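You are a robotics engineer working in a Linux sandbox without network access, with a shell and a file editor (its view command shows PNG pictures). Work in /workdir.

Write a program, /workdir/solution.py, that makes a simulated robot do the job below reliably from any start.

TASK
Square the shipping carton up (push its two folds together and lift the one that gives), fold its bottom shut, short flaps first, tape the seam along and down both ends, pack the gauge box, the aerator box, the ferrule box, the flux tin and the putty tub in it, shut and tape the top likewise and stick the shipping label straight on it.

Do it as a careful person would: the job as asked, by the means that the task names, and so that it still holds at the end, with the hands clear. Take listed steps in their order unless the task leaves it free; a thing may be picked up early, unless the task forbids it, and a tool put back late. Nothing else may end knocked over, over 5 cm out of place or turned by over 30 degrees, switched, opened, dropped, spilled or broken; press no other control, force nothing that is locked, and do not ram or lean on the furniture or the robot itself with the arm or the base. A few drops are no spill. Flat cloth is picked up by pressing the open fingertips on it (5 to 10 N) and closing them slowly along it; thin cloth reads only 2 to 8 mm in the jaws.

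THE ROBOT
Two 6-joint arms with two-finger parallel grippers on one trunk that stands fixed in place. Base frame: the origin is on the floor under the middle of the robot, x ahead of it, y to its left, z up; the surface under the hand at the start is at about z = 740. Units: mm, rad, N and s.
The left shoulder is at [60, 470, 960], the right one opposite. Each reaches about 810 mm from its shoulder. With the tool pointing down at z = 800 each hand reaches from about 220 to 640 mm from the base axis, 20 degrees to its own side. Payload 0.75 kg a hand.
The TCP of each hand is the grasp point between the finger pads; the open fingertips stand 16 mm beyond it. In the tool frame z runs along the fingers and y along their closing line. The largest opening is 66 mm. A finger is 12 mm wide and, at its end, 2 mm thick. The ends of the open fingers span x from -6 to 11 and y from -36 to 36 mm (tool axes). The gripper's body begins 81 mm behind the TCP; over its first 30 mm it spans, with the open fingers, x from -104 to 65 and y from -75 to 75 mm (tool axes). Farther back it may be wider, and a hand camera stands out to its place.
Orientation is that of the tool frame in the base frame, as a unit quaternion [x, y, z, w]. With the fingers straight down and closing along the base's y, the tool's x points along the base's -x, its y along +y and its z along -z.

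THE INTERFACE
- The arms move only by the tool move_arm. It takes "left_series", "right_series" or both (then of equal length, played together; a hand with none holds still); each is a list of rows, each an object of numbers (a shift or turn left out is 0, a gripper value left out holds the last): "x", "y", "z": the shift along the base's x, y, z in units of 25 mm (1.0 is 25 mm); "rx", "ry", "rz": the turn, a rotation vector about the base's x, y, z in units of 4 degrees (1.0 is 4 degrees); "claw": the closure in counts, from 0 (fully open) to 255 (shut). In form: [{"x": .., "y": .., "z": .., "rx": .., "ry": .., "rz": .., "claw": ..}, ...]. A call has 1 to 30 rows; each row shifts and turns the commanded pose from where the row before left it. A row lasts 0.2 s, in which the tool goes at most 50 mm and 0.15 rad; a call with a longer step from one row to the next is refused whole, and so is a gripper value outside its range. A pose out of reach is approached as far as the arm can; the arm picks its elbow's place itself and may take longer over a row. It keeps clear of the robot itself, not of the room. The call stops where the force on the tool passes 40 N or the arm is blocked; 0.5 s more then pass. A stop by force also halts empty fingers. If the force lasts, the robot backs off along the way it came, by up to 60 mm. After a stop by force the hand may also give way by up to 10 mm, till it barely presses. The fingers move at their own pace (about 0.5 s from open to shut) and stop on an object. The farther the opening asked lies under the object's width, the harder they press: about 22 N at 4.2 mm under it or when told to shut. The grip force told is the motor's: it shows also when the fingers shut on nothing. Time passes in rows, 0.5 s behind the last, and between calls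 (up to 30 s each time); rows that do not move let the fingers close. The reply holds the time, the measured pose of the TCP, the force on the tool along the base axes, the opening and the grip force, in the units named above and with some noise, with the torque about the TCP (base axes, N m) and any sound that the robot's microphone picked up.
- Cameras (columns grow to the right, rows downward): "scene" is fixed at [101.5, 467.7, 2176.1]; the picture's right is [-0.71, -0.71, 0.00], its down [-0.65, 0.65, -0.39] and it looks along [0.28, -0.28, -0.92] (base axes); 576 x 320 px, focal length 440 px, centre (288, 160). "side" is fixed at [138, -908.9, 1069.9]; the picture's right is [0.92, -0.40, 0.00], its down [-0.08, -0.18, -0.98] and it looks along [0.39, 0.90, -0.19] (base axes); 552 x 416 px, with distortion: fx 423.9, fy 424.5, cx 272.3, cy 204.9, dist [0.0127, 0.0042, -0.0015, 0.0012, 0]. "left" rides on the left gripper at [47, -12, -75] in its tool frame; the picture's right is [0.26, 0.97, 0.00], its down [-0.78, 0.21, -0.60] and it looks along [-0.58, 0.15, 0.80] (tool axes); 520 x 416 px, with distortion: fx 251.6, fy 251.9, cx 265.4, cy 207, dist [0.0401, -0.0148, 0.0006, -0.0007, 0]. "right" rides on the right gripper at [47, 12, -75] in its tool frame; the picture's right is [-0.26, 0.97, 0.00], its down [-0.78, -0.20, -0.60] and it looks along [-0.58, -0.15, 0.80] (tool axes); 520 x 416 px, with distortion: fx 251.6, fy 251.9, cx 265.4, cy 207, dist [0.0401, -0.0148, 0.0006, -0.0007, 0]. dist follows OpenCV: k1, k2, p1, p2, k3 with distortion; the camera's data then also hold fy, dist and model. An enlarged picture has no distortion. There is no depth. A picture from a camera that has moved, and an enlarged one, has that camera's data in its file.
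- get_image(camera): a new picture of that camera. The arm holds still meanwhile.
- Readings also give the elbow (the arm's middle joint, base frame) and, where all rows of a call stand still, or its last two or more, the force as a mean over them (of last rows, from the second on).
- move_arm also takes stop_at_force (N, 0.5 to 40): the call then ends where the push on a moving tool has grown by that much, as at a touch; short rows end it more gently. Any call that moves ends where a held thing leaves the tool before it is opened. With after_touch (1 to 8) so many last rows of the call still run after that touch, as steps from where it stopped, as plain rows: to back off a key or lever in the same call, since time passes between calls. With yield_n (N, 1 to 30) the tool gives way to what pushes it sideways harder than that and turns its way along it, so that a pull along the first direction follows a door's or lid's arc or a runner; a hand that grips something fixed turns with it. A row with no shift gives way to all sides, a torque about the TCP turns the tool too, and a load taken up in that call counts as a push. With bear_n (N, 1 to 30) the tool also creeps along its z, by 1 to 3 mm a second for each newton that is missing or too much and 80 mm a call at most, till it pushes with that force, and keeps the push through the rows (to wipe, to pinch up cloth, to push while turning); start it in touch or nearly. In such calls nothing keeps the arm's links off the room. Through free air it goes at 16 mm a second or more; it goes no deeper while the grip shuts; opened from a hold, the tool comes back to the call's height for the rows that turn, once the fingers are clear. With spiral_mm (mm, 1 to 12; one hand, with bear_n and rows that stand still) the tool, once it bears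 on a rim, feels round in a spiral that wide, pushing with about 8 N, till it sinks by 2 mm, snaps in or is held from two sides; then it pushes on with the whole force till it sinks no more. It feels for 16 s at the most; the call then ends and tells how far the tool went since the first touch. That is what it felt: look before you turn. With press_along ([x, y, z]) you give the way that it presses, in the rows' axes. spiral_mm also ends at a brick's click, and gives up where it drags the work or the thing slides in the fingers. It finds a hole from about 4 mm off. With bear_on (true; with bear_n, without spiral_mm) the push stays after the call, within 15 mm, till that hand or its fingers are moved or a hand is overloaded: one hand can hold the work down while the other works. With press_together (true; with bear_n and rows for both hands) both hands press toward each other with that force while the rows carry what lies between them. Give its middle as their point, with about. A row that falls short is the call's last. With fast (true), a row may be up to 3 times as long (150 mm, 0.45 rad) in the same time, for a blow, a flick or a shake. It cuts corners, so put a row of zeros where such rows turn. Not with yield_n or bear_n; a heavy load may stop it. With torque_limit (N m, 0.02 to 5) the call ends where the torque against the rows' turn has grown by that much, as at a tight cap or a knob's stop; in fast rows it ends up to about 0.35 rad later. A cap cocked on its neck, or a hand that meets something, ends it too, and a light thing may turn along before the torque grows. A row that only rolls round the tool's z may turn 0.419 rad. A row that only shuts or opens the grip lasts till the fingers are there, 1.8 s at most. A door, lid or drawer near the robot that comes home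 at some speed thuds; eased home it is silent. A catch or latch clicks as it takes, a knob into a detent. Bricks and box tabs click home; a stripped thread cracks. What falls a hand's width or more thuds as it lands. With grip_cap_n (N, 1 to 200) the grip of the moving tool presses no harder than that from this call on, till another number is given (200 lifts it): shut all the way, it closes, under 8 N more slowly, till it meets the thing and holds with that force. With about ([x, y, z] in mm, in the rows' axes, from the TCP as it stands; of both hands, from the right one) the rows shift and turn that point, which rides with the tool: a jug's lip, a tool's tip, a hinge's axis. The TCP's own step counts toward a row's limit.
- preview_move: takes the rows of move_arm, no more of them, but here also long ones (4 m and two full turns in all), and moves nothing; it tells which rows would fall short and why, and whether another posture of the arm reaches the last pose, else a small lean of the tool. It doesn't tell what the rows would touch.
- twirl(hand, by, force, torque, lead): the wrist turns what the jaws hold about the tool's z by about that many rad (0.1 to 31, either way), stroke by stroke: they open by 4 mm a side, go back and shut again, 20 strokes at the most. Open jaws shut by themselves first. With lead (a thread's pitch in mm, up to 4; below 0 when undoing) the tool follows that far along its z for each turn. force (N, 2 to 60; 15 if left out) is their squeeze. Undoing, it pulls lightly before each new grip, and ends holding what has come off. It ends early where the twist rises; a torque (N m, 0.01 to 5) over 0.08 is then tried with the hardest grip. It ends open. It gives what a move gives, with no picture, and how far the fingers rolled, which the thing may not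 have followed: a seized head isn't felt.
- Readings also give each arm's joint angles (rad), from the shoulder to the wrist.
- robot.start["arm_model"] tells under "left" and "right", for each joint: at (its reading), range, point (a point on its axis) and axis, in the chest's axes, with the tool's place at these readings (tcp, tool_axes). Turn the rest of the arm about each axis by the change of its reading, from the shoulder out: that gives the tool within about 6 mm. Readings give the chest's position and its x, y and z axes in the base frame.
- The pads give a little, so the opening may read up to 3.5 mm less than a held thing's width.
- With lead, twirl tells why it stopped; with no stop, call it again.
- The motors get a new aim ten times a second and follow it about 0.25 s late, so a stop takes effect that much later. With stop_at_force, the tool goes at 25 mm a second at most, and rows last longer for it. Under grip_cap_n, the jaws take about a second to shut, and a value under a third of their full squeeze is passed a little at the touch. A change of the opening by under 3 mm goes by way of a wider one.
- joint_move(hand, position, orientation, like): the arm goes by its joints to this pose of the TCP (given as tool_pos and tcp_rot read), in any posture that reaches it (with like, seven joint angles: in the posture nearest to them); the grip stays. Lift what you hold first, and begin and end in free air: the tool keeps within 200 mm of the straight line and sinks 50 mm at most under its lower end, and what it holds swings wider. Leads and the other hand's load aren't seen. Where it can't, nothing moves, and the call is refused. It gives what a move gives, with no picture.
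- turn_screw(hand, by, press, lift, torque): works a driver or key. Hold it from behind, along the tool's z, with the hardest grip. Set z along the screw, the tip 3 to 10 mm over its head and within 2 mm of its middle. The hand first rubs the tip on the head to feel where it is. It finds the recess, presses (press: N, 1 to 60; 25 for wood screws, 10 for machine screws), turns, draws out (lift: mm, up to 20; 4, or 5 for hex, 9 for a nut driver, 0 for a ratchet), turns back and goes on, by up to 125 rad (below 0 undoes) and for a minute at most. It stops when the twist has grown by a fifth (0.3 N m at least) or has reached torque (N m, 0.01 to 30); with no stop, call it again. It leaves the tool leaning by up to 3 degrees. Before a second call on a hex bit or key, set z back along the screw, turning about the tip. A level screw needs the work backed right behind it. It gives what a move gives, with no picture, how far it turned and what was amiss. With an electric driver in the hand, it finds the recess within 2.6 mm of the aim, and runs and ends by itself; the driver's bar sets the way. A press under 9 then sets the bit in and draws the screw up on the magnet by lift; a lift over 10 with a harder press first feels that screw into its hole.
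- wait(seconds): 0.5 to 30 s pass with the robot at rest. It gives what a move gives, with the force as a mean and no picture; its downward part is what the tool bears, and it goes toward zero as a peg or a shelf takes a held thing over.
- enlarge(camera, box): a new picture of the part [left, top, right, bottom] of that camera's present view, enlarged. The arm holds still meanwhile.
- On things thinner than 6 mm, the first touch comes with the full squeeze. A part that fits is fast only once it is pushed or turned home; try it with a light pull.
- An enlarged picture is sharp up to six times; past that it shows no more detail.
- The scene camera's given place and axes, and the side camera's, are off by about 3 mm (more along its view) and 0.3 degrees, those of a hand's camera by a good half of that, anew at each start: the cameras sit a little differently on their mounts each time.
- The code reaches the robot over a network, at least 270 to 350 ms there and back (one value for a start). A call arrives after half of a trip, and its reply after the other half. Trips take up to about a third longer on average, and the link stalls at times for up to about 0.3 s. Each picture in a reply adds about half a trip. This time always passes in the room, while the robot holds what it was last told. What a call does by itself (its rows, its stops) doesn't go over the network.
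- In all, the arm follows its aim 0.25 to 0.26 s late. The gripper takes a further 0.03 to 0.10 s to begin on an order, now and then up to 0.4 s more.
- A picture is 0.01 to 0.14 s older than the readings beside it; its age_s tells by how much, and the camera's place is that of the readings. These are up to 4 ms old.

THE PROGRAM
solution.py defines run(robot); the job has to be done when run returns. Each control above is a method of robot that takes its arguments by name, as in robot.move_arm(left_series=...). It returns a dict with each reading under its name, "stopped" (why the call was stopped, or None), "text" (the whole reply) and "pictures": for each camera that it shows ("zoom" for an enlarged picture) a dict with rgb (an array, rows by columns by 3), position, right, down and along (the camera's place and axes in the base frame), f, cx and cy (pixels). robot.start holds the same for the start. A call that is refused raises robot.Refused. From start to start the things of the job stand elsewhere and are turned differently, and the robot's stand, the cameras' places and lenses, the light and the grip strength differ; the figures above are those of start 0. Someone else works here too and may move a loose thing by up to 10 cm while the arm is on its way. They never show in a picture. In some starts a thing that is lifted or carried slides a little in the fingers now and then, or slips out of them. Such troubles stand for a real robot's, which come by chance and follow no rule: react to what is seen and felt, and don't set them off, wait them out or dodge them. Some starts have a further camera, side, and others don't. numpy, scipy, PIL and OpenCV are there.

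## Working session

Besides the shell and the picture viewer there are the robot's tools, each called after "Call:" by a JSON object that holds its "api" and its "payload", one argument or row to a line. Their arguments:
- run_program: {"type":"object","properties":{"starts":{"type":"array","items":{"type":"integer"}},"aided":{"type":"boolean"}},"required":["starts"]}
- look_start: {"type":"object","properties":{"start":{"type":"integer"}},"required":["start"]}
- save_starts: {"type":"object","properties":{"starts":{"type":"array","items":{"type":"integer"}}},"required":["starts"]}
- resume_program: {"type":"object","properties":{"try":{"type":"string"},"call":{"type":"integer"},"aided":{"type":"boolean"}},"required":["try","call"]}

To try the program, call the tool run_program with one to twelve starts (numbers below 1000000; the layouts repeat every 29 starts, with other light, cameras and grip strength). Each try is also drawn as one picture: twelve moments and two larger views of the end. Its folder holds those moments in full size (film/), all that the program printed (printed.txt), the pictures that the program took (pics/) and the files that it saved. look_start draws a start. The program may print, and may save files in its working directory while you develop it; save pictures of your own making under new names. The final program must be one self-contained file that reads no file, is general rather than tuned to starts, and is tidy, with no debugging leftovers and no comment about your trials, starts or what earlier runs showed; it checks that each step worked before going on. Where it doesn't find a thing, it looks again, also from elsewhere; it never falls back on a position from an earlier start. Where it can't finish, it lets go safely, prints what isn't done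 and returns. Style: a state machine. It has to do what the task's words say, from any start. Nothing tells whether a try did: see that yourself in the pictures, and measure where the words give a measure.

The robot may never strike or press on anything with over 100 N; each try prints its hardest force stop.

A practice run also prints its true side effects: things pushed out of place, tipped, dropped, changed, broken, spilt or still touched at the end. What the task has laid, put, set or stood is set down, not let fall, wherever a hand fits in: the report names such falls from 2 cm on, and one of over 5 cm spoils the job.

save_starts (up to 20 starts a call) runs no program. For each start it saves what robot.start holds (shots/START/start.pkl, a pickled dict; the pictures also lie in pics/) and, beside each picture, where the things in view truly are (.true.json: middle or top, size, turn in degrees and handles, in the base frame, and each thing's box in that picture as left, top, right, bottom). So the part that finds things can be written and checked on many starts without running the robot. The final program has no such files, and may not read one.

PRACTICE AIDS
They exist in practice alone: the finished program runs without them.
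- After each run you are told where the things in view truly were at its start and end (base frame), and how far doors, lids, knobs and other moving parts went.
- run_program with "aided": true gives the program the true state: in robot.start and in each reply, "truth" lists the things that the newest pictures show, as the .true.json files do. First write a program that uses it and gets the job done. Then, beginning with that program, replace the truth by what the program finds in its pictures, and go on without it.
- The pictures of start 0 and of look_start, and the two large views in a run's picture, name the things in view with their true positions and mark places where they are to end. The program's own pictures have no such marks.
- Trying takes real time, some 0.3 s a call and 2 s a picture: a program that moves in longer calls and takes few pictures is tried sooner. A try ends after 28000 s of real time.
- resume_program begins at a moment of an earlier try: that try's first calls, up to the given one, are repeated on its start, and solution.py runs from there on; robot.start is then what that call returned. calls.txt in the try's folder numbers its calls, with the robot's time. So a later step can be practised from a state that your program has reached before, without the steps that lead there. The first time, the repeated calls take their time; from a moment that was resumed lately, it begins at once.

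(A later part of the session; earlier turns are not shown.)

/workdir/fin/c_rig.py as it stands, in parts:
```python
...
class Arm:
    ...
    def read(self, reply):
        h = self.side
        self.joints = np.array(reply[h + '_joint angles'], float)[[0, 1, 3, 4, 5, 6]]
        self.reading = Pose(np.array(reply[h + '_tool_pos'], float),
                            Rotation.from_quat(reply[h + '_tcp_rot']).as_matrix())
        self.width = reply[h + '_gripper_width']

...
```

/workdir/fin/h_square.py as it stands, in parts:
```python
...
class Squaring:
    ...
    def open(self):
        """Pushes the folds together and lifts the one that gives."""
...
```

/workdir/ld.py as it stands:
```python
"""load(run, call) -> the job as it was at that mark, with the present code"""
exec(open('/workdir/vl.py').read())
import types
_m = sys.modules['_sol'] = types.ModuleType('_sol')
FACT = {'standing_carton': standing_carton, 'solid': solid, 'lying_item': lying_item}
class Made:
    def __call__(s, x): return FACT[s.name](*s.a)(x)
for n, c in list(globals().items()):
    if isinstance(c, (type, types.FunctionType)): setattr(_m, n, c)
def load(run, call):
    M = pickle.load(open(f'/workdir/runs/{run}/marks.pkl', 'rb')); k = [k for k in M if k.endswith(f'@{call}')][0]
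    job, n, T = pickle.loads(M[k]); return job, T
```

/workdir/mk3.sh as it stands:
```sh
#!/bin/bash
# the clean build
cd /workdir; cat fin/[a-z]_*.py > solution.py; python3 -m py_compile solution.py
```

```bash
cd /workdir && sed -n 222,262p runs/077_start254/log.txt | grep -v "^## fit" | cut -c1-150; echo ......; sed -n 498,552p runs/077_start254/log.txt | sed 's/ q\[.*//' | cut -c1-140
```

```text
## spot flux tin True [614.5 286.6   0.    0. ] true [612.0, 287.0, 752.0] -71.0 
== 104 enlarge scene
## spot putty tub True [666.3  99.    0.    0. ] true [663.0, 99.0, 759.0] -145.0 
== 105 enlarge scene
## spot gauge box True [405.3 308.2 160.3   0. ] true [403.0, 311.0, 758.0] -20.0 
== 106 move_arm 13 l t229.6
   l p[416. 304. 858.] miss[-1.  1.  2.] r0 trim[0. 0. 0.] F[-6.  5.  0.] push[0. 0. 0.] w66.3 q[ 0.46  0.25  1.9  -0.04  0.97  0.1 ]
== 107 move_arm 2 l t230.8
   l p[414. 304. 858.] miss[0. 0. 2.] r1 trim[-1.  0.  1.] F[-4.  3. -2.] push[0. 0. 0.] w66.3 q[ 0.46  0.25  1.89 -0.04  0.98  0.11]
== 108 wait  t232.2
== 109 enlarge left
## spot gauge box True [405.9 308.7 160.2   0. ] true [403.0, 311.0, 758.0] -20.0 
== 110 move_arm 4 l t234.4
   l p[406. 308. 799.] miss[1. 0. 1.] r0 trim[-1.  0.  1.] F[ 2. -0.  3.] push[0. 0. 0.] w66.3 q[ 0.46  0.34  1.99 -0.04  0.79  0.1 ]
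== 111 move_arm 6 l t236.6
   l p[406. 308. 760.] miss[1. 0. 0.] r0 trim[-1.  0.  1.] F[ 2. -1.  2.] push[0. 0. 0.] w66.3 q[ 0.46  0.44  2.   -0.04  0.67  0.11]
== 112 move_arm 3 l t238.5
   l p[405. 307. 759.] miss[2. 1. 1.] r0 trim[-1.  0.  1.] F[ 2. -1.  4.] push[0. 0. 0.] w0.0 q[ 0.46  0.44  2.   -0.04  0.67  0.1 ]
== 113 move_arm 3 l t240.3
   l p[405. 309. 758.] miss[ 2. -1.  2.] r0 trim[-1.  0.  1.] F[-0.  1.  2.] push[0. 0. 0.] w65.9 q[ 0.46  0.44  2.01 -0.05  0.67  0.11]
== 114 move_arm 3 l t241.8
   l p[405. 307. 848.] miss[3. 1. 2.] r0 trim[-1.  0.  1.] F[ 0.  1. -4.] push[0. 0. 0.] w65.9 q[ 0.46  0.24  1.95 -0.04  0.93  0.1 ]
## TROUBLE clear the fingers missed the gauge box lw=2 [[425.0, 100.0, 742.0], -87.0, 0]
== 115 get_image side
== 116 enlarge side
## lw=2 [[425.0, 100.0, 742.0], -87.0, 0]
== 117 wait  t244.1
## MARK clear@117
== 118 enlarge scene
## spot carton True [428.5  98.5 -87.2   2.4] true [425.0, 100.0, 742.0] -87.0 lw=2 
== 119 enlarge scene
## spot gauge box False [405.9 308.7 160.2   0. ] true [324.0, 287.0, 758.0] -24.0 
== 120 move_arm 13 lr t250.1
   l p[224. 398. 984.] miss[-1. -1.  0.] r0 trim[0. 0. 0.] F[ 4. -4.  3.] push[0. 0. 0.] w65.9 q[ 0.44 -0.62  2.33 -0.04  1.41 -1.14]
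   r p[ 214. -400.  988.] miss[2. 1. 0.] r0 trim[0. 0. 0.] F[4. 1. 2.] push[0. 0. 0.] w40.3 q[ 0.4  -0.66  2.35  0.07  1.45  2.  ]
......
== 219 move_arm 7 l t465.4
   l p[495. 184. 739.] miss[ 1. -4.  3.] r1 trim[ 2. -0.  1.] F[-12.   5.  22.] push[  0.   0. -14.] w0.0
== 220 move_arm 7 r t467.6
   r p[ 416. -203.  798.] miss[-1. -1. -1.] r0 trim[0. 2. 0.] F[-5. -2.  2.] push[0. 0. 0.] w66.0
== 221 move_arm 3 r t469.3
   r p[ 416. -201.  798.] miss[-1. -2. -1.] r0 trim[0. 2. 0.] F[-4. -3.  2.] push[0. 0. 0.] w22.9
== 222 move_arm 18 rl t471.3
   l p[500. 183. 739.] miss[-3. -4.  3.] r0 trim[ 2. -0.  1.] F[-3. -0.  1.] push[ -1.  -6. -14.] w0.0
   r p[ 423. -187.  804.] miss[ 4. 36. 54.] r1 trim[0. 2. 0.] F[ 4.  2. -1.] push[ 2.  9. -3.] w24.7
   !! stopped in row 7 (right hand): the held thing left the tool; the commanded pose is now the measured one
== 223 move_arm 11 lr t474.4
   l p[501. 190. 739.] miss[ -4. -10.   3.] r1 trim[ 2. -0.  1.] F[ 6.  9. 10.] push[ -1.  -6. -14.] w0.0
   r p[ 428. -155.  861.] miss[-0.  5. -2.] r1 trim[0. 2. 0.] F[ -5. -13.  -1.] push[ 2.  9. -3.] w21.8
== 224 move_arm 3 r t476.1
   r p[ 420. -141.  864.] miss[ 8. -9. -6.] r1 trim[0. 2. 0.] F[-3. -6. -0.] push[ 2.  9. -3.] w33.3
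== 225 move_arm 11 rl t479.6
   l p[502. 192. 739.] miss[ -6. -12.   3.] r1 trim[ 2. -0.  1.] F[5. 8. 8.] push[ -1.  -5. -14.] w0.0
   r p[ 450. -114.  892.] miss[-11.  18.   1.] r2 trim[0. 2. 0.] F[-12. -24.   9.] push[ 2.  7. -5.] w38.1
== 226 move_arm 3 r t481.2
   r p[436. -97. 888.] miss[4. 0. 5.] r1 trim[0. 2. 0.] F[ -8. -14.   5.] push[ 2.  7. -5.] w49.0
== 227 move_arm 7 rl t483.5
   l p[502. 192. 739.] miss[ -6. -13.   3.] r1 trim[ 2. -0.  1.] F[1. 8. 8.] push[ -1.  -5. -14.] w0.0
   r p[460. -72. 896.] miss[-11.  17.   3.] r2 trim[0. 2. 0.] F[-11. -23.  10.] push[ 2.  7. -6.] w65.8
== 228 move_arm 5 rl t485.3
   l p[504. 194. 739.] miss[ -7. -15.   3.] r1 trim[ 2. -0.  1.] F[ 3. 10. 11.] push[ -1.  -5. -14.] w0.0
   r p[474. -65. 903.] miss[-21.  26.  -5.] r3 trim[0. 2. 0.] F[-12. -29.  15.] push[ 2.  7. -7.] w66.4
== 229 move_arm 3 rl t486.8
   l p[505. 199. 739.] miss[ -8. -19.   3.] r2 trim[ 2. -0.  1.] F[ 3. 11. 12.] push[ -1.  -5. -14.] w0.0
   r p[488. -56. 910.] miss[-34.  20. -11.] r4 trim[ 3. 16.  0.] F[-12. -30.  17.] push[ 2.  7. -7.] w66.5
== 230 move_arm 3 rl t488.0
   l p[510. 211. 739.] miss[-14. -32.   3.] r3 trim[ 2. -0.  1.] F[-4.  7.  4.] push[ -1.  -5. -14.] w0.0
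   r p[509. -69. 919.] miss[-55.  37. -20.] r6 trim[ 5. 24.  0.] F[ 4. -6.  7.] push[ 2.  7. -7.] w51.7
   !! stopped in row 2 (right hand): the force on the tool passed its limit at 40 N (the readings are from after the stop); the commanded po
== 231 move_arm 18 lr t492.3
   l p[511. 208. 739.] miss[-15. -28.   3.] r2 trim[0. 0. 0.] F[4. 0. 3.] push[ -1.  -5. -14.] w0.0
   r p[446. -18. 901.] miss[  8. -14.  -2.] r1 trim[0. 0. 0.] F[ 0. -0. -0.] push[ 2.  7. -7.] w47.0
   !! stopped in row 18 (right hand): the held thing left the tool; the commanded pose is now the measured one
== 232 move_arm 1 lr t493.9
   l p[511. 207. 739.] miss[-14. -27.   3.] r2 trim[0. 0. 0.] F[-1. 12. 10.] push[ -1.  -5. -14.] w0.0
   r p[446. -26. 898.] miss[ 8. -5.  1.] r1 trim[0. 0. 0.] F[0. 0. 2.] push[ 2.  7. -7.] w52.1
== 233 move_arm 4 rl t495.5
   l p[511. 207. 739.] miss[-14. -27.   3.] r3 trim[0. 0. 0.] F[ 7. 15. 13.] push[ -1.  -4. -14.] w0.0
   r p[449. -15. 898.] miss[ 7. -6. -0.] r1 trim[0. 0. 0.] F[-6. -9. 20.] push[  1.   6. -20.] w53.8
== 234 move_arm 18 rl t500.0
   l p[510. 228. 934.] miss[ -5. -13.   8.] r1 trim[0. 0. 0.] F[ 1.  3. -8.] push[0. 0. 0.] w0.0
   r p[456.  15. 898.] miss[  6. -10.  -4.] r2 trim[0. 0. 0.] F[-2. -1. 17.] push[  1.   3. -16.] w54.6
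   !! heard: thud
== 235 move_arm 12 r t502.9
   r p[500.  57. 891.] miss[-19.  26. -39.] r4 trim[0. 2. 0.] F[13. 11.  3.] push[  0.   0. -10.] w52.1
   !! stopped in row 11 (right hand): the force on the tool passed its limit at 40 N (the readings are from after the stop); the commanded p
== 236 wait  t515.7
== 237 move_arm 18 lr t520.2
   l p[507. 209. 950.] miss[-3.  6. -8.] r1 trim[0. 0. 0.] F[ 2. -1. -1.] push[0. 0. 0.] w0.0
   r p[442. -83. 973.] miss[-0. -0. -2.] r0 trim[0. 0. 0.] F[ 1.  1. -5.] push[0. 0. 0.] w66.1
## square > square cpu0m174 15:11 [478, 85, -103, 87] lw=90 [[489.0, 59.0, 742.0], -99.0, 0]
```

```bash
cd /workdir && sed -n 232,266p runs/077_start217/log.txt | grep "spot\|TROU" | cut -c1-150; echo; sed -n 470,494p runs/077_start256/log.txt | sed 's/ q\[.*//' | cut -c1-140; python3 - <<'EOF'
exec(open('ld.py').read())
M=pickle.load(open('runs/077_start256/marks.pkl','rb'))
for k in M:
    job,T=load('077_start256',int(k.split('@')[1])); print(k,T['aerator box']['centre'],T['aerator box']['yaw'],end='; ') if 'aerator box' in T else 0
EOF
```

```text
## spot flux tin True [342.5 250.3  -0.    0. ] true [342.0, 251.0, 752.0] 134.0 
## TROUBLE clear the fingers missed the flux tin lw=2 [[439.0, -28.0, 742.0], -108.0, 0]
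## spot carton True [ 438.9  -27.2 -107.5    2. ] true [439.0, -28.0, 742.0] -108.0 lw=2 
## spot gauge box True [635.4 247.5  27.7   0. ] true [635.0, 246.0, 758.0] -153.0 

   r p[ 435. -131.  900.] miss[  7. -12.  -1.] r1 trim[0. 0. 0.] F[-6. -6.  7.] push[ 0.  7. -6.] w47.4
== 208 move_arm 3 r t447.1
   r p[ 435. -130.  897.] miss[  7. -13.   1.] r1 trim[0. 0. 0.] F[-2. -3.  5.] push[ 0.  7. -6.] w54.9
== 209 move_arm 5 rl t448.9
   l p[440. 109. 742.] miss[-2. -2.  0.] r1 trim[0. 0. 0.] F[ 1.  5. 11.] push[ -0.  -5. -14.] w0.3
   r p[ 436. -121.  898.] miss[ 6. -7.  1.] r2 trim[0. 0. 0.] F[ -8. -11.   9.] push[ 0.  7. -7.] w54.1
== 210 move_arm 4 rl t450.7
   l p[440. 109. 742.] miss[-2. -2.  0.] r0 trim[0. 0. 0.] F[-2.  7. 10.] push[ -0.  -4. -14.] w0.3
   r p[ 440. -119.  898.] miss[2. 3. 0.] r2 trim[0. 0. 0.] F[-11. -16.  24.] push[  0.   6. -20.] w54.7
== 211 move_arm 18 rl t455.2
   l p[442. 149. 937.] miss[-5. -7.  5.] r1 trim[0. 0. 0.] F[ 0.  1. -7.] push[0. 0. 0.] w0.3
   r p[437. -79. 893.] miss[  5. -11.   2.] r1 trim[0. 0. 0.] F[-1. -0. 15.] push[  0.   3. -16.] w55.4
   !! heard: thud
== 212 move_arm 12 r t457.1
   r p[446. -66. 888.] miss[ -4.  57. -35.] r8 trim[0. 0. 0.] F[8. 5. 2.] push[  0.   0. -10.] w54.0
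   !! stopped in row 5 (right hand): the held thing left the tool; the commanded pose is now the measured one
== 213 move_arm 7 lr t458.9
   l p[461. 180. 932.] miss[-24. -37.  10.] r4 trim[0. 0. 0.] F[ 1. -0.  0.] push[0. 0. 0.] w0.3
   r p[464. -51. 886.] miss[-22.  42. -34.] r4 trim[0. 0. 0.] F[8. 7. 2.] push[  0.   0. -10.] w54.0
   !! stopped in row 5 (right hand): the force on the tool passed its limit at 40 N (the readings are from after the stop); the commanded po
== 214 wait  t471.7
== 215 move_arm 18 lr t476.2
   l p[436. 139. 944.] miss[ 1.  3. -2.] r0 trim[0. 0. 0.] F[-0.  0. -4.] push[0. 0. 0.] w0.3
   r p[ 441. -183.  971.] miss[ 1.  2. -1.] r0 trim[0. 0. 0.] F[-0. -0. -4.] push[0. 0. 0.] w65.4
## square > square cpu0m170 15:09 [440, -9, -90, 87] lw=92 [[439.0, -21.0, 742.0], -90.0, 0]
survey@1 [615.0, 56.0, 755.0] -94.0; calibrate@15 [615.0, 56.0, 755.0] -94.0; take_label@76 [615.0, 56.0, 755.0] -94.0; clear@100 [615.0, 56.0, 755.0] -94.0; slide@152 [615.0, 56.0, 755.0] -94.0; slide@167 [615.0, 75.0, 755.0] -116.0; square@171 [615.0, 75.0, 755.0] -116.0; square@193 [615.0, 75.0, 755.0] -116.0; square@216 [615.0, 75.0, 755.0] -116.0; stand@218 [615.0, 75.0, 755.0] -116.0; stand@231 [615.0, 75.0, 755.0] -116.0; place@248 [615.0, 75.0, 755.0] -116.0; place@266 [615.0, 75.0, 755.0] -116.0; fold@270 [615.0, 75.0, 755.0] -116.0; 
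```

```bash
cd /workdir && ls && ./mk3.sh && wc solution.py && md5sum solution.py && python3 -m py_compile solution.py && echo ok
```

```text
__pycache__
bendlog.py
cal.pkl
cv.py
data
dry.py
dry2.py
dry60.py
dry71.py
dryA.txt
dryB.txt
dryr.py
e1.py
e_1.py
e_10.py
e_11.py
e_12.py
e_13.py
e_14.py
e_15.py
e_16.py
e_17.py
e_18.py
e_19.py
e_2.py
e_20.py
e_21.py
e_22.py
e_23.py
e_3.py
e_4.py
e_5.py
e_6.py
e_7.py
e_8.py
e_9.py
ed.py
exp
fin
fin_059
fin_060
fin_061
fin_062
fin_063
fin_068
fin_069
fin_070
fin_071
fin_076
last.sh
ld.py
lg.sh
m.png
m0.png
m1.png
m2.png
mk.sh
mk2.sh
mk3.sh
mon.sh
mont.py
pic.py
pics
resume.txt
runs
shots
sm.sh
sol_076.py
solution.py
src
start0
t1.py
t10.py
t11.py
t12.py
t13.py
t14.py
t15.py
t16.py
t17.py
t18.py
t19.py
t2.py
t20.py
t21.py
t22.py
t23.py
t24.py
t25.py
t26.py
t27.py
t28.py
t29.py
t3.py
t30.py
t31.py
t32.py
t33.py
t34.py
t35.py
t36.py
t37.py
t38.py
t39.py
t4.py
t40.py
t5.py
t50.py
t6.py
t60.py
t61.py
t62.py
t63.py
t64.py
t65.py
t66.py
t67.py
t68.py
t7.py
t70.py
t71.py
t72.py
t73.py
t74.py
t75.py
t76.py
t77.py
t78.py
t79.py
t8.py
t80.py
t81.py
t82.py
t83.py
t84.py
t85.py
t86.py
t9.py
t_look.py
tl.py
trimstat.py
vl.py
vl60.py
vl71.py
  2595  16252 128408 solution.py
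c14b0edf7a6f499869c7a64cf1510d3d  solution.py
ok
```

```bash
cd /workdir && cp solution.py sol_078.py && rm -rf fin_078 && cp -r fin fin_078 && df -h . && du -sh runs
```

```text
Filesystem      Size  Used Avail Use% Mounted on
/dev/vda        252G  3.5G   78G   5% /
1.8G	runs
```

Call:
{"api": "run_program", "payload": {
  "starts": [264,289,261,262,263,265,266,268,269,270,275,283]
}}

```text
start 264: the program ran to its end; ended at 1544 s after 651 calls; force stops 0; side effects: none; picture: runs/078_start264/film.png
truly, at the start (base frame, mm): shipping carton middle [452.0, 61.0, 742.0], turned -105.0 degrees; gauge box middle [454.0, 269.0, 758.0], turned -134.0 degrees; shipping carton inside top [409.0, 72.0, 828.0], turned -105.0 degrees; aerator box middle [305.0, 434.0, 755.0], turned 174.0 degrees; ferrule box middle [653.0, 153.0, 754.0], turned 52.0 degrees; flux tin middle [407.0, 416.0, 752.0], turned 152.0 degrees; putty tub middle [513.0, 388.0, 759.0], turned 75.0 degrees; shipping label middle [682.0, -294.0, 815.0], turned -99.0 degrees; shipping carton back bottom flap middle [318.0, -80.0, 752.0], turned to 0.0 degrees (shut 90.0, open 0.0); shipping carton right bottom flap middle [313.0, -115.0, 745.0], turned to -0.0 degrees (shut 90.0, open 0.0); shipping carton back wall middle [409.0, -104.0, 752.0], turned to 178.0 degrees (shut 90.0, open 0.0); shipping carton left bottom flap middle [374.0, 117.0, 749.0], turned to 0.0 degrees (shut 90.0, open 0.0); shipping carton left wall middle [461.0, 95.0, 749.0], turned to 2.0 degrees (shut 90.0, open 0.0); shipping carton front bottom flap middle [361.0, 84.0, 742.0], turned to 0.0 degrees (shut 90.0, open 0.0); shipping carton left top flap middle [548.0, 72.0, 749.0], turned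 to 0.0 degrees (shut 90.0, open 0.0); shipping carton back top flap middle [500.0, -127.0, 752.0], turned to 0.0 degrees (shut 90.0, open 0.0)
truly, at the end (base frame, mm): shipping carton middle [362.0, -170.0, 792.0], turned 152.0 degrees; gauge box middle [381.0, -43.0, 765.0], turned 61.0 degrees; shipping carton inside top [403.0, -94.0, 748.0], turned 152.0 degrees; aerator box middle [443.0, -74.0, 761.0], turned 63.0 degrees; ferrule box middle [408.0, -135.0, 760.0], turned -116.0 degrees; flux tin middle [382.0, -42.0, 795.0], turned -177.0 degrees; putty tub middle [346.0, -109.0, 766.0], turned -73.0 degrees; shipping label middle [379.0, -126.0, 845.0], turned -118.0 degrees; red tape gun middle [442.0, -382.0, 769.0], turned 18.0 degrees; shipping carton front top flap middle [382.0, -132.0, 843.0], turned to 90.2 degrees (shut 90.0, open 0.0); shipping carton right top flap middle [331.0, -54.0, 839.0], turned to 89.9 degrees (shut 90.0, open 0.0); shipping carton left top flap middle [469.0, -131.0, 837.0], turned to 93.1 degrees (shut 90.0, open 0.0); shipping carton front bottom flap middle [382.0, -132.0, 742.0], turned to 90.0 degrees (shut 90.0, open 0.0); shipping carton right wall middle [293.0, -34.0, 792.0], turned to 87.8 degrees (shut 90.0, open 0.0); shipping carton back top flap middle [418.0, -52.0, 843.0], turned to 90.1 degrees (shut 90.0, open 0.0); shipping carton left wall middle [507.0, -150.0, 792.0], turned to 87.8 degrees (shut 90.0, open 0.0)
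truly, parts that move: shipping carton back bottom flap turns from 90 (shut) to 0 (open) degrees: 0 at the start, -1.9 to 90.4 on the way, 90 at the end; shipping carton right bottom flap turns from 90 (shut) to 0 (open) degrees: -0 at the start, -12.9 to 157.7 on the way, 89.7 at the end; shipping carton back wall turns from 90 (shut) to 0 (open) degrees: 178 at the start, 45 to 178 on the way, 92.2 at the end; shipping carton left bottom flap turns from 90 (shut) to 0 (open) degrees: 0 at the start, -19.6 to 159 on the way, 89.7 at the end; shipping carton left wall turns from 90 (shut) to 0 (open) degrees: 2 at the start, 2 to 135 on the way, 87.8 at the end; shipping carton front bottom flap turns from 90 (shut) to 0 (open) degrees: 0 at the start, -0.8 to 90.5 on the way, 90 at the end; shipping carton left top flap turns from 90 (shut) to 0 (open) degrees: 0 at the start, 0 to 154.6 on the way, 93.1 at the end; shipping carton back top flap turns from 90 (shut) to 0 (open) degrees: 0 at the start, -99.3 to 90.3 on the way, 90.1 at the end

start 289: the program ran to its end; ended at 1633 s after 676 calls; force stops 0; side effects: none; picture: runs/078_start289/film.png
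truly, at the start (base frame, mm): shipping carton middle [448.0, 68.0, 742.0], turned -83.0 degrees; gauge box middle [402.0, 351.0, 758.0], turned 15.0 degrees; shipping carton inside top [403.0, 63.0, 828.0], turned -83.0 degrees; aerator box middle [570.0, 260.0, 755.0], turned 76.0 degrees; ferrule box middle [585.0, 484.0, 754.0], turned 163.0 degrees; flux tin middle [614.0, 121.0, 752.0], turned 121.0 degrees; putty tub middle [282.0, 434.0, 759.0], turned -155.0 degrees; shipping label middle [674.0, -283.0, 815.0], turned -72.0 degrees; shipping carton front bottom flap middle [354.0, 56.0, 742.0], turned to 0.0 degrees (shut 90.0, open 0.0); shipping carton back bottom flap middle [376.0, -112.0, 752.0], turned to 0.0 degrees (shut 90.0, open 0.0); shipping carton left bottom flap middle [354.0, 92.0, 749.0], turned to 0.0 degrees (shut 90.0, open 0.0); shipping carton back wall middle [469.0, -100.0, 752.0], turned to 178.0 degrees (shut 90.0, open 0.0); shipping carton left wall middle [443.0, 103.0, 749.0], turned to 2.0 degrees (shut 90.0, open 0.0); shipping carton right bottom flap middle [385.0, -147.0, 745.0], turned to -0.0 degrees (shut 90.0, open 0.0); shipping carton right wall middle [474.0, -135.0, 745.0], turned to 2.0 degrees (shut 90.0, open 0.0); shipping carton front top flap middle [541.0, 80.0, 742.0], turned to 0.0 degrees (shut 90.0, open 0.0)
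truly, at the end (base frame, mm): shipping carton middle [361.0, -170.0, 792.0], turned 153.0 degrees; gauge box middle [381.0, -41.0, 765.0], turned 63.0 degrees; shipping carton inside top [400.0, -92.0, 748.0], turned 153.0 degrees; aerator box middle [443.0, -67.0, 761.0], turned 63.0 degrees; ferrule box middle [411.0, -133.0, 760.0], turned -117.0 degrees; flux tin middle [378.0, -43.0, 795.0], turned -176.0 degrees; putty tub middle [344.0, -116.0, 766.0], turned 59.0 degrees; shipping label middle [385.0, -129.0, 845.0], turned -117.0 degrees; red tape gun middle [442.0, -386.0, 769.0], turned 18.0 degrees; shipping carton front top flap middle [381.0, -131.0, 843.0], turned to 90.2 degrees (shut 90.0, open 0.0); shipping carton right top flap middle [331.0, -58.0, 839.0], turned to 89.9 degrees (shut 90.0, open 0.0); shipping carton front bottom flap middle [381.0, -131.0, 742.0], turned to 90.0 degrees (shut 90.0, open 0.0); shipping carton left top flap middle [472.0, -128.0, 835.0], turned to 95.5 degrees (shut 90.0, open 0.0); shipping carton right wall middle [292.0, -38.0, 792.0], turned to 90.6 degrees (shut 90.0, open 0.0); shipping carton back top flap middle [422.0, -54.0, 843.0], turned to 90.1 degrees (shut 90.0, open 0.0); shipping carton left wall middle [510.0, -147.0, 792.0], turned to 90.6 degrees (shut 90.0, open 0.0)
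truly, parts that move: shipping carton front bottom flap turns from 90 (shut) to 0 (open) degrees: 0 at the start, -41.1 to 90.6 on the way, 90 at the end; shipping carton back bottom flap turns from 90 (shut) to 0 (open) degrees: 0 at the start, -21.7 to 90.7 on the way, 90 at the end; shipping carton left bottom flap turns from 90 (shut) to 0 (open) degrees: 0 at the start, -19.9 to 156.9 on the way, 89.7 at the end; shipping carton back wall turns from 90 (shut) to 0 (open) degrees: 178 at the start, 45 to 178 on the way, 89.4 at the end; shipping carton left wall turns from 90 (shut) to 0 (open) degrees: 2 at the start, 2 to 135 on the way, 90.6 at the end; shipping carton right bottom flap turns from 90 (shut) to 0 (open) degrees: -0 at the start, -14.3 to 160 on the way, 89.7 at the end; shipping carton right wall turns from 90 (shut) to 0 (open) degrees: 2 at the start, 2 to 135 on the way, 90.6 at the end; shipping carton front top flap turns from 90 (shut) to 0 (open) degrees: 0 at the start, -101.4 to 90.9 on the way, 90.2 at the end

start 261: the program ran to its end; ended at 1558 s after 645 calls; force stops 0; side effects: none; picture: runs/078_start261/film.png
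truly, at the start (base frame, mm): shipping carton middle [379.0, 128.0, 742.0], turned -83.0 degrees; gauge box middle [425.0, 324.0, 758.0], turned -163.0 degrees; shipping carton inside top [335.0, 122.0, 828.0], turned -83.0 degrees; aerator box middle [404.0, 440.0, 755.0], turned 118.0 degrees; ferrule box middle [682.0, 135.0, 754.0], turned -167.0 degrees; flux tin middle [520.0, 387.0, 752.0], turned -3.0 degrees; putty tub middle [704.0, 331.0, 759.0], turned 142.0 degrees; shipping label middle [733.0, -315.0, 815.0], turned -121.0 degrees; shipping carton back bottom flap middle [306.0, -52.0, 752.0], turned to 0.0 degrees (shut 90.0, open 0.0); shipping carton right bottom flap middle [314.0, -87.0, 745.0], turned to -0.0 degrees (shut 90.0, open 0.0); shipping carton front bottom flap middle [286.0, 117.0, 742.0], turned to 0.0 degrees (shut 90.0, open 0.0); shipping carton back wall middle [399.0, -41.0, 752.0], turned to 178.0 degrees (shut 90.0, open 0.0); shipping carton left bottom flap middle [285.0, 152.0, 749.0], turned to 0.0 degrees (shut 90.0, open 0.0); shipping carton right wall middle [404.0, -76.0, 745.0], turned to 2.0 degrees (shut 90.0, open 0.0); shipping carton left wall middle [375.0, 163.0, 749.0], turned to 2.0 degrees (shut 90.0, open 0.0); shipping carton back top flap middle [493.0, -29.0, 752.0], turned to 0.0 degrees (shut 90.0, open 0.0)
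truly, at the end (base frame, mm): shipping carton middle [357.0, -171.0, 792.0], turned 153.0 degrees; gauge box middle [374.0, -44.0, 765.0], turned -118.0 degrees; shipping carton inside top [396.0, -94.0, 748.0], turned 153.0 degrees; aerator box middle [438.0, -69.0, 761.0], turned -117.0 degrees; ferrule box middle [405.0, -131.0, 760.0], turned -117.0 degrees; flux tin middle [374.0, -43.0, 795.0], turned 30.0 degrees; putty tub middle [342.0, -108.0, 766.0], turned 25.0 degrees; shipping label middle [379.0, -129.0, 845.0], turned -117.0 degrees; shipping carton front top flap middle [376.0, -132.0, 843.0], turned to 90.2 degrees (shut 90.0, open 0.0); red tape gun middle [496.0, -436.0, 769.0], turned 18.0 degrees; shipping carton right top flap middle [326.0, -57.0, 839.0], turned to 89.9 degrees (shut 90.0, open 0.0); shipping carton left top flap middle [466.0, -130.0, 835.0], turned to 95.8 degrees (shut 90.0, open 0.0); shipping carton front bottom flap middle [376.0, -132.0, 742.0], turned to 90.0 degrees (shut 90.0, open 0.0); shipping carton right wall middle [288.0, -37.0, 792.0], turned to 89.5 degrees (shut 90.0, open 0.0); shipping carton back top flap middle [415.0, -54.0, 843.0], turned to 90.1 degrees (shut 90.0, open 0.0); shipping carton left wall middle [504.0, -149.0, 792.0], turned to 89.5 degrees (shut 90.0, open 0.0)
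truly, parts that move: shipping carton back bottom flap turns from 90 (shut) to 0 (open) degrees: 0 at the start, -1.5 to 90.7 on the way, 90 at the end; shipping carton right bottom flap turns from 90 (shut) to 0 (open) degrees: -0 at the start, -13.4 to 159.3 on the way, 89.7 at the end; shipping carton front bottom flap turns from 90 (shut) to 0 (open) degrees: 0 at the start, -0.6 to 90.7 on the way, 90 at the end; shipping carton back wall turns from 90 (shut) to 0 (open) degrees: 178 at the start, 45 to 178 on the way, 90.5 at the end; shipping carton left bottom flap turns from 90 (shut) to 0 (open) degrees: 0 at the start, -19.1 to 157.4 on the way, 89.7 at the end; shipping carton right wall turns from 90 (shut) to 0 (open) degrees: 2 at the start, 2 to 135 on the way, 89.5 at the end; shipping carton left wall turns from 90 (shut) to 0 (open) degrees: 2 at the start, 2 to 135 on the way, 89.5 at the end; shipping carton back top flap turns from 90 (shut) to 0 (open) degrees: 0 at the start, -100.5 to 90.3 on the way, 90.1 at the end
pack: a move was cut short: stopped in row 5 (left hand): the held thing left the tool; the commanded pose is now the

start 262: the program ran to its end; ended at 1541 s after 658 calls; force stops 0; side effects: none; picture: runs/078_start262/film.png
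truly, at the start (base frame, mm): gauge box middle [580.0, 297.0, 758.0], turned -95.0 degrees; shipping carton inside top [397.0, -171.0, 828.0], turned -62.0 degrees; aerator box middle [397.0, 50.0, 755.0], turned -95.0 degrees; ferrule box middle [575.0, 39.0, 754.0], turned 124.0 degrees; flux tin middle [665.0, 182.0, 752.0], turned 111.0 degrees; putty tub middle [486.0, 147.0, 759.0], turned 10.0 degrees; shipping label middle [740.0, -405.0, 815.0], turned -86.0 degrees; shipping carton front bottom flap middle [353.0, -194.0, 742.0], turned to 0.0 degrees (shut 90.0, open 0.0); shipping carton left bottom flap middle [340.0, -161.0, 749.0], turned to 0.0 degrees (shut 90.0, open 0.0); shipping carton back bottom flap middle [432.0, -344.0, 752.0], turned to 0.0 degrees (shut 90.0, open 0.0); shipping carton left wall middle [420.0, -119.0, 749.0], turned to 2.0 degrees (shut 90.0, open 0.0); shipping carton back wall middle [515.0, -300.0, 752.0], turned to 178.0 degrees (shut 90.0, open 0.0); shipping carton right bottom flap middle [452.0, -373.0, 745.0], turned to -0.0 degrees (shut 90.0, open 0.0); shipping carton right wall middle [532.0, -332.0, 745.0], turned to 2.0 degrees (shut 90.0, open 0.0); shipping carton front top flap middle [519.0, -106.0, 742.0], turned to 0.0 degrees (shut 90.0, open 0.0); shipping carton left top flap middle [499.0, -77.0, 749.0], turned to 0.0 degrees (shut 90.0, open 0.0)
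truly, at the end (base frame, mm): shipping carton middle [351.0, -175.0, 792.0], turned 152.0 degrees; gauge box middle [369.0, -50.0, 765.0], turned -118.0 degrees; shipping carton inside top [392.0, -98.0, 748.0], turned 152.0 degrees; aerator box middle [434.0, -73.0, 761.0], turned 63.0 degrees; ferrule box middle [398.0, -136.0, 760.0], turned 64.0 degrees; flux tin middle [368.0, -49.0, 795.0], turned 112.0 degrees; putty tub middle [336.0, -116.0, 766.0], turned -167.0 degrees; shipping label middle [372.0, -133.0, 845.0], turned -117.0 degrees; shipping carton front top flap middle [371.0, -137.0, 843.0], turned to 90.2 degrees (shut 90.0, open 0.0); shipping carton right top flap middle [320.0, -59.0, 839.0], turned to 89.9 degrees (shut 90.0, open 0.0); shipping carton left top flap middle [458.0, -135.0, 837.0], turned to 93.5 degrees (shut 90.0, open 0.0); shipping carton front bottom flap middle [371.0, -137.0, 742.0], turned to 90.0 degrees (shut 90.0, open 0.0); red tape gun middle [492.0, -542.0, 769.0], turned 10.0 degrees; shipping carton right wall middle [281.0, -40.0, 792.0], turned to 87.8 degrees (shut 90.0, open 0.0); shipping carton back top flap middle [406.0, -57.0, 843.0], turned to 90.1 degrees (shut 90.0, open 0.0); shipping carton left wall middle [497.0, -153.0, 792.0], turned to 87.8 degrees (shut 90.0, open 0.0)
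truly, parts that move: shipping carton front bottom flap turns from 90 (shut) to 0 (open) degrees: 0 at the start, -1.5 to 90.4 on the way, 90 at the end; shipping carton left bottom flap turns from 90 (shut) to 0 (open) degrees: 0 at the start, -17.4 to 156.3 on the way, 89.7 at the end; shipping carton back bottom flap turns from 90 (shut) to 0 (open) degrees: 0 at the start, -1.6 to 90.3 on the way, 90 at the end; shipping carton left wall turns from 90 (shut) to 0 (open) degrees: 2 at the start, 2 to 135 on the way, 87.8 at the end; shipping carton back wall turns from 90 (shut) to 0 (open) degrees: 178 at the start, 45 to 178 on the way, 92.2 at the end; shipping carton right bottom flap turns from 90 (shut) to 0 (open) degrees: -0 at the start, -13.6 to 156.3 on the way, 89.7 at the end; shipping carton right wall turns from 90 (shut) to 0 (open) degrees: 2 at the start, 2 to 135 on the way, 87.8 at the end; shipping carton front top flap turns from 90 (shut) to 0 (open) degrees: 0 at the start, -103.2 to 90.4 on the way, 90.2 at the end
pack: the fingers missed the aerator box

start 263: the program ran to its end; ended at 1693 s after 702 calls; force stops 0; side effects: none; picture: runs/078_start263/film.png
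truly, at the start (base frame, mm): shipping carton middle [432.0, -112.0, 742.0], turned -66.0 degrees; gauge box middle [388.0, 146.0, 758.0], turned 128.0 degrees; shipping carton inside top [392.0, -131.0, 828.0], turned -66.0 degrees; aerator box middle [390.0, 324.0, 755.0], turned 160.0 degrees; ferrule box middle [617.0, 135.0, 754.0], turned -163.0 degrees; flux tin middle [497.0, 314.0, 752.0], turned -87.0 degrees; putty tub middle [528.0, 186.0, 759.0], turned -20.0 degrees; shipping label middle [685.0, -446.0, 815.0], turned -101.0 degrees; shipping carton left bottom flap middle [336.0, -117.0, 749.0], turned to 0.0 degrees (shut 90.0, open 0.0); shipping carton front bottom flap middle [347.0, -151.0, 742.0], turned to 0.0 degrees (shut 90.0, open 0.0); shipping carton left wall middle [418.0, -80.0, 749.0], turned to 2.0 degrees (shut 90.0, open 0.0); shipping carton left top flap middle [500.0, -43.0, 749.0], turned to 0.0 degrees (shut 90.0, open 0.0); shipping carton front top flap middle [518.0, -73.0, 742.0], turned to 0.0 degrees (shut 90.0, open 0.0); shipping carton back bottom flap middle [417.0, -306.0, 752.0], turned to 0.0 degrees (shut 90.0, open 0.0); shipping carton back wall middle [502.0, -267.0, 752.0], turned to 178.0 degrees (shut 90.0, open 0.0); shipping carton right bottom flap middle [435.0, -336.0, 745.0], turned to -0.0 degrees (shut 90.0, open 0.0)
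truly, at the end (base frame, mm): shipping carton middle [354.0, -167.0, 792.0], turned 152.0 degrees; gauge box middle [373.0, -39.0, 765.0], turned 62.0 degrees; shipping carton inside top [394.0, -90.0, 748.0], turned 152.0 degrees; aerator box middle [435.0, -70.0, 761.0], turned 64.0 degrees; ferrule box middle [400.0, -133.0, 760.0], turned -116.0 degrees; flux tin middle [373.0, -40.0, 795.0], turned -25.0 degrees; putty tub middle [336.0, -111.0, 766.0], turned -135.0 degrees; shipping label middle [375.0, -127.0, 845.0], turned -119.0 degrees; shipping carton front top flap middle [374.0, -128.0, 843.0], turned to 90.2 degrees (shut 90.0, open 0.0); red tape gun middle [446.0, -546.0, 769.0], turned 10.0 degrees; shipping carton right top flap middle [323.0, -50.0, 839.0], turned to 89.9 degrees (shut 90.0, open 0.0); shipping carton left top flap middle [460.0, -127.0, 836.0], turned to 94.4 degrees (shut 90.0, open 0.0); shipping carton front bottom flap middle [374.0, -128.0, 742.0], turned to 90.0 degrees (shut 90.0, open 0.0); shipping carton right wall middle [284.0, -31.0, 792.0], turned to 87.9 degrees (shut 90.0, open 0.0); shipping carton back top flap middle [409.0, -49.0, 843.0], turned to 90.1 degrees (shut 90.0, open 0.0); shipping carton left wall middle [499.0, -145.0, 792.0], turned to 87.9 degrees (shut 90.0, open 0.0)
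truly, parts that move: shipping carton left bottom flap turns from 90 (shut) to 0 (open) degrees: 0 at the start, -19.7 to 160.3 on the way, 89.7 at the end; shipping carton front bottom flap turns from 90 (shut) to 0 (open) degrees: 0 at the start, -1.9 to 90.3 on the way, 90 at the end; shipping carton left wall turns from 90 (shut) to 0 (open) degrees: 2 at the start, 2 to 135 on the way, 87.9 at the end; shipping carton left top flap turns from 90 (shut) to 0 (open) degrees: 0 at the start, 0 to 158.9 on the way, 94.4 at the end; shipping carton front top flap turns from 90 (shut) to 0 (open) degrees: 0 at the start, -104.1 to 90.4 on the way, 90.2 at the end; shipping carton back bottom flap turns from 90 (shut) to 0 (open) degrees: 0 at the start, -2.8 to 90.4 on the way, 90 at the end; shipping carton back wall turns from 90 (shut) to 0 (open) degrees: 178 at the start, 45 to 178 on the way, 92.1 at the end; shipping carton right bottom flap turns from 90 (shut) to 0 (open) degrees: -0 at the start, -13.2 to 161.9 on the way, 89.7 at the end

start 265: the program ran to its end; ended at 1609 s after 679 calls; force stops 0; side effects: none; picture: runs/078_start265/film.png
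truly, at the start (base frame, mm): shipping carton middle [445.0, -24.0, 742.0], turned -98.0 degrees; gauge box middle [410.0, 257.0, 758.0], turned -125.0 degrees; shipping carton inside top [401.0, -18.0, 828.0], turned -98.0 degrees; aerator box middle [541.0, 210.0, 755.0], turned 96.0 degrees; ferrule box middle [617.0, 213.0, 754.0], turned -108.0 degrees; flux tin middle [386.0, 354.0, 752.0], turned 176.0 degrees; putty tub middle [562.0, 388.0, 759.0], turned 41.0 degrees; shipping label middle [764.0, -389.0, 815.0], turned -72.0 degrees; shipping carton front bottom flap middle [352.0, -11.0, 742.0], turned to 0.0 degrees (shut 90.0, open 0.0); shipping carton left bottom flap middle [361.0, 23.0, 749.0], turned to 0.0 degrees (shut 90.0, open 0.0); shipping carton back bottom flap middle [329.0, -179.0, 752.0], turned to 0.0 degrees (shut 90.0, open 0.0); shipping carton left wall middle [450.0, 11.0, 749.0], turned to 2.0 degrees (shut 90.0, open 0.0); shipping carton back wall middle [422.0, -192.0, 752.0], turned to 178.0 degrees (shut 90.0, open 0.0); shipping carton left top flap middle [539.0, -2.0, 749.0], turned to 0.0 degrees (shut 90.0, open 0.0); shipping carton front top flap middle [538.0, -37.0, 742.0], turned to 0.0 degrees (shut 90.0, open 0.0); shipping carton back top flap middle [515.0, -205.0, 752.0], turned to 0.0 degrees (shut 90.0, open 0.0)
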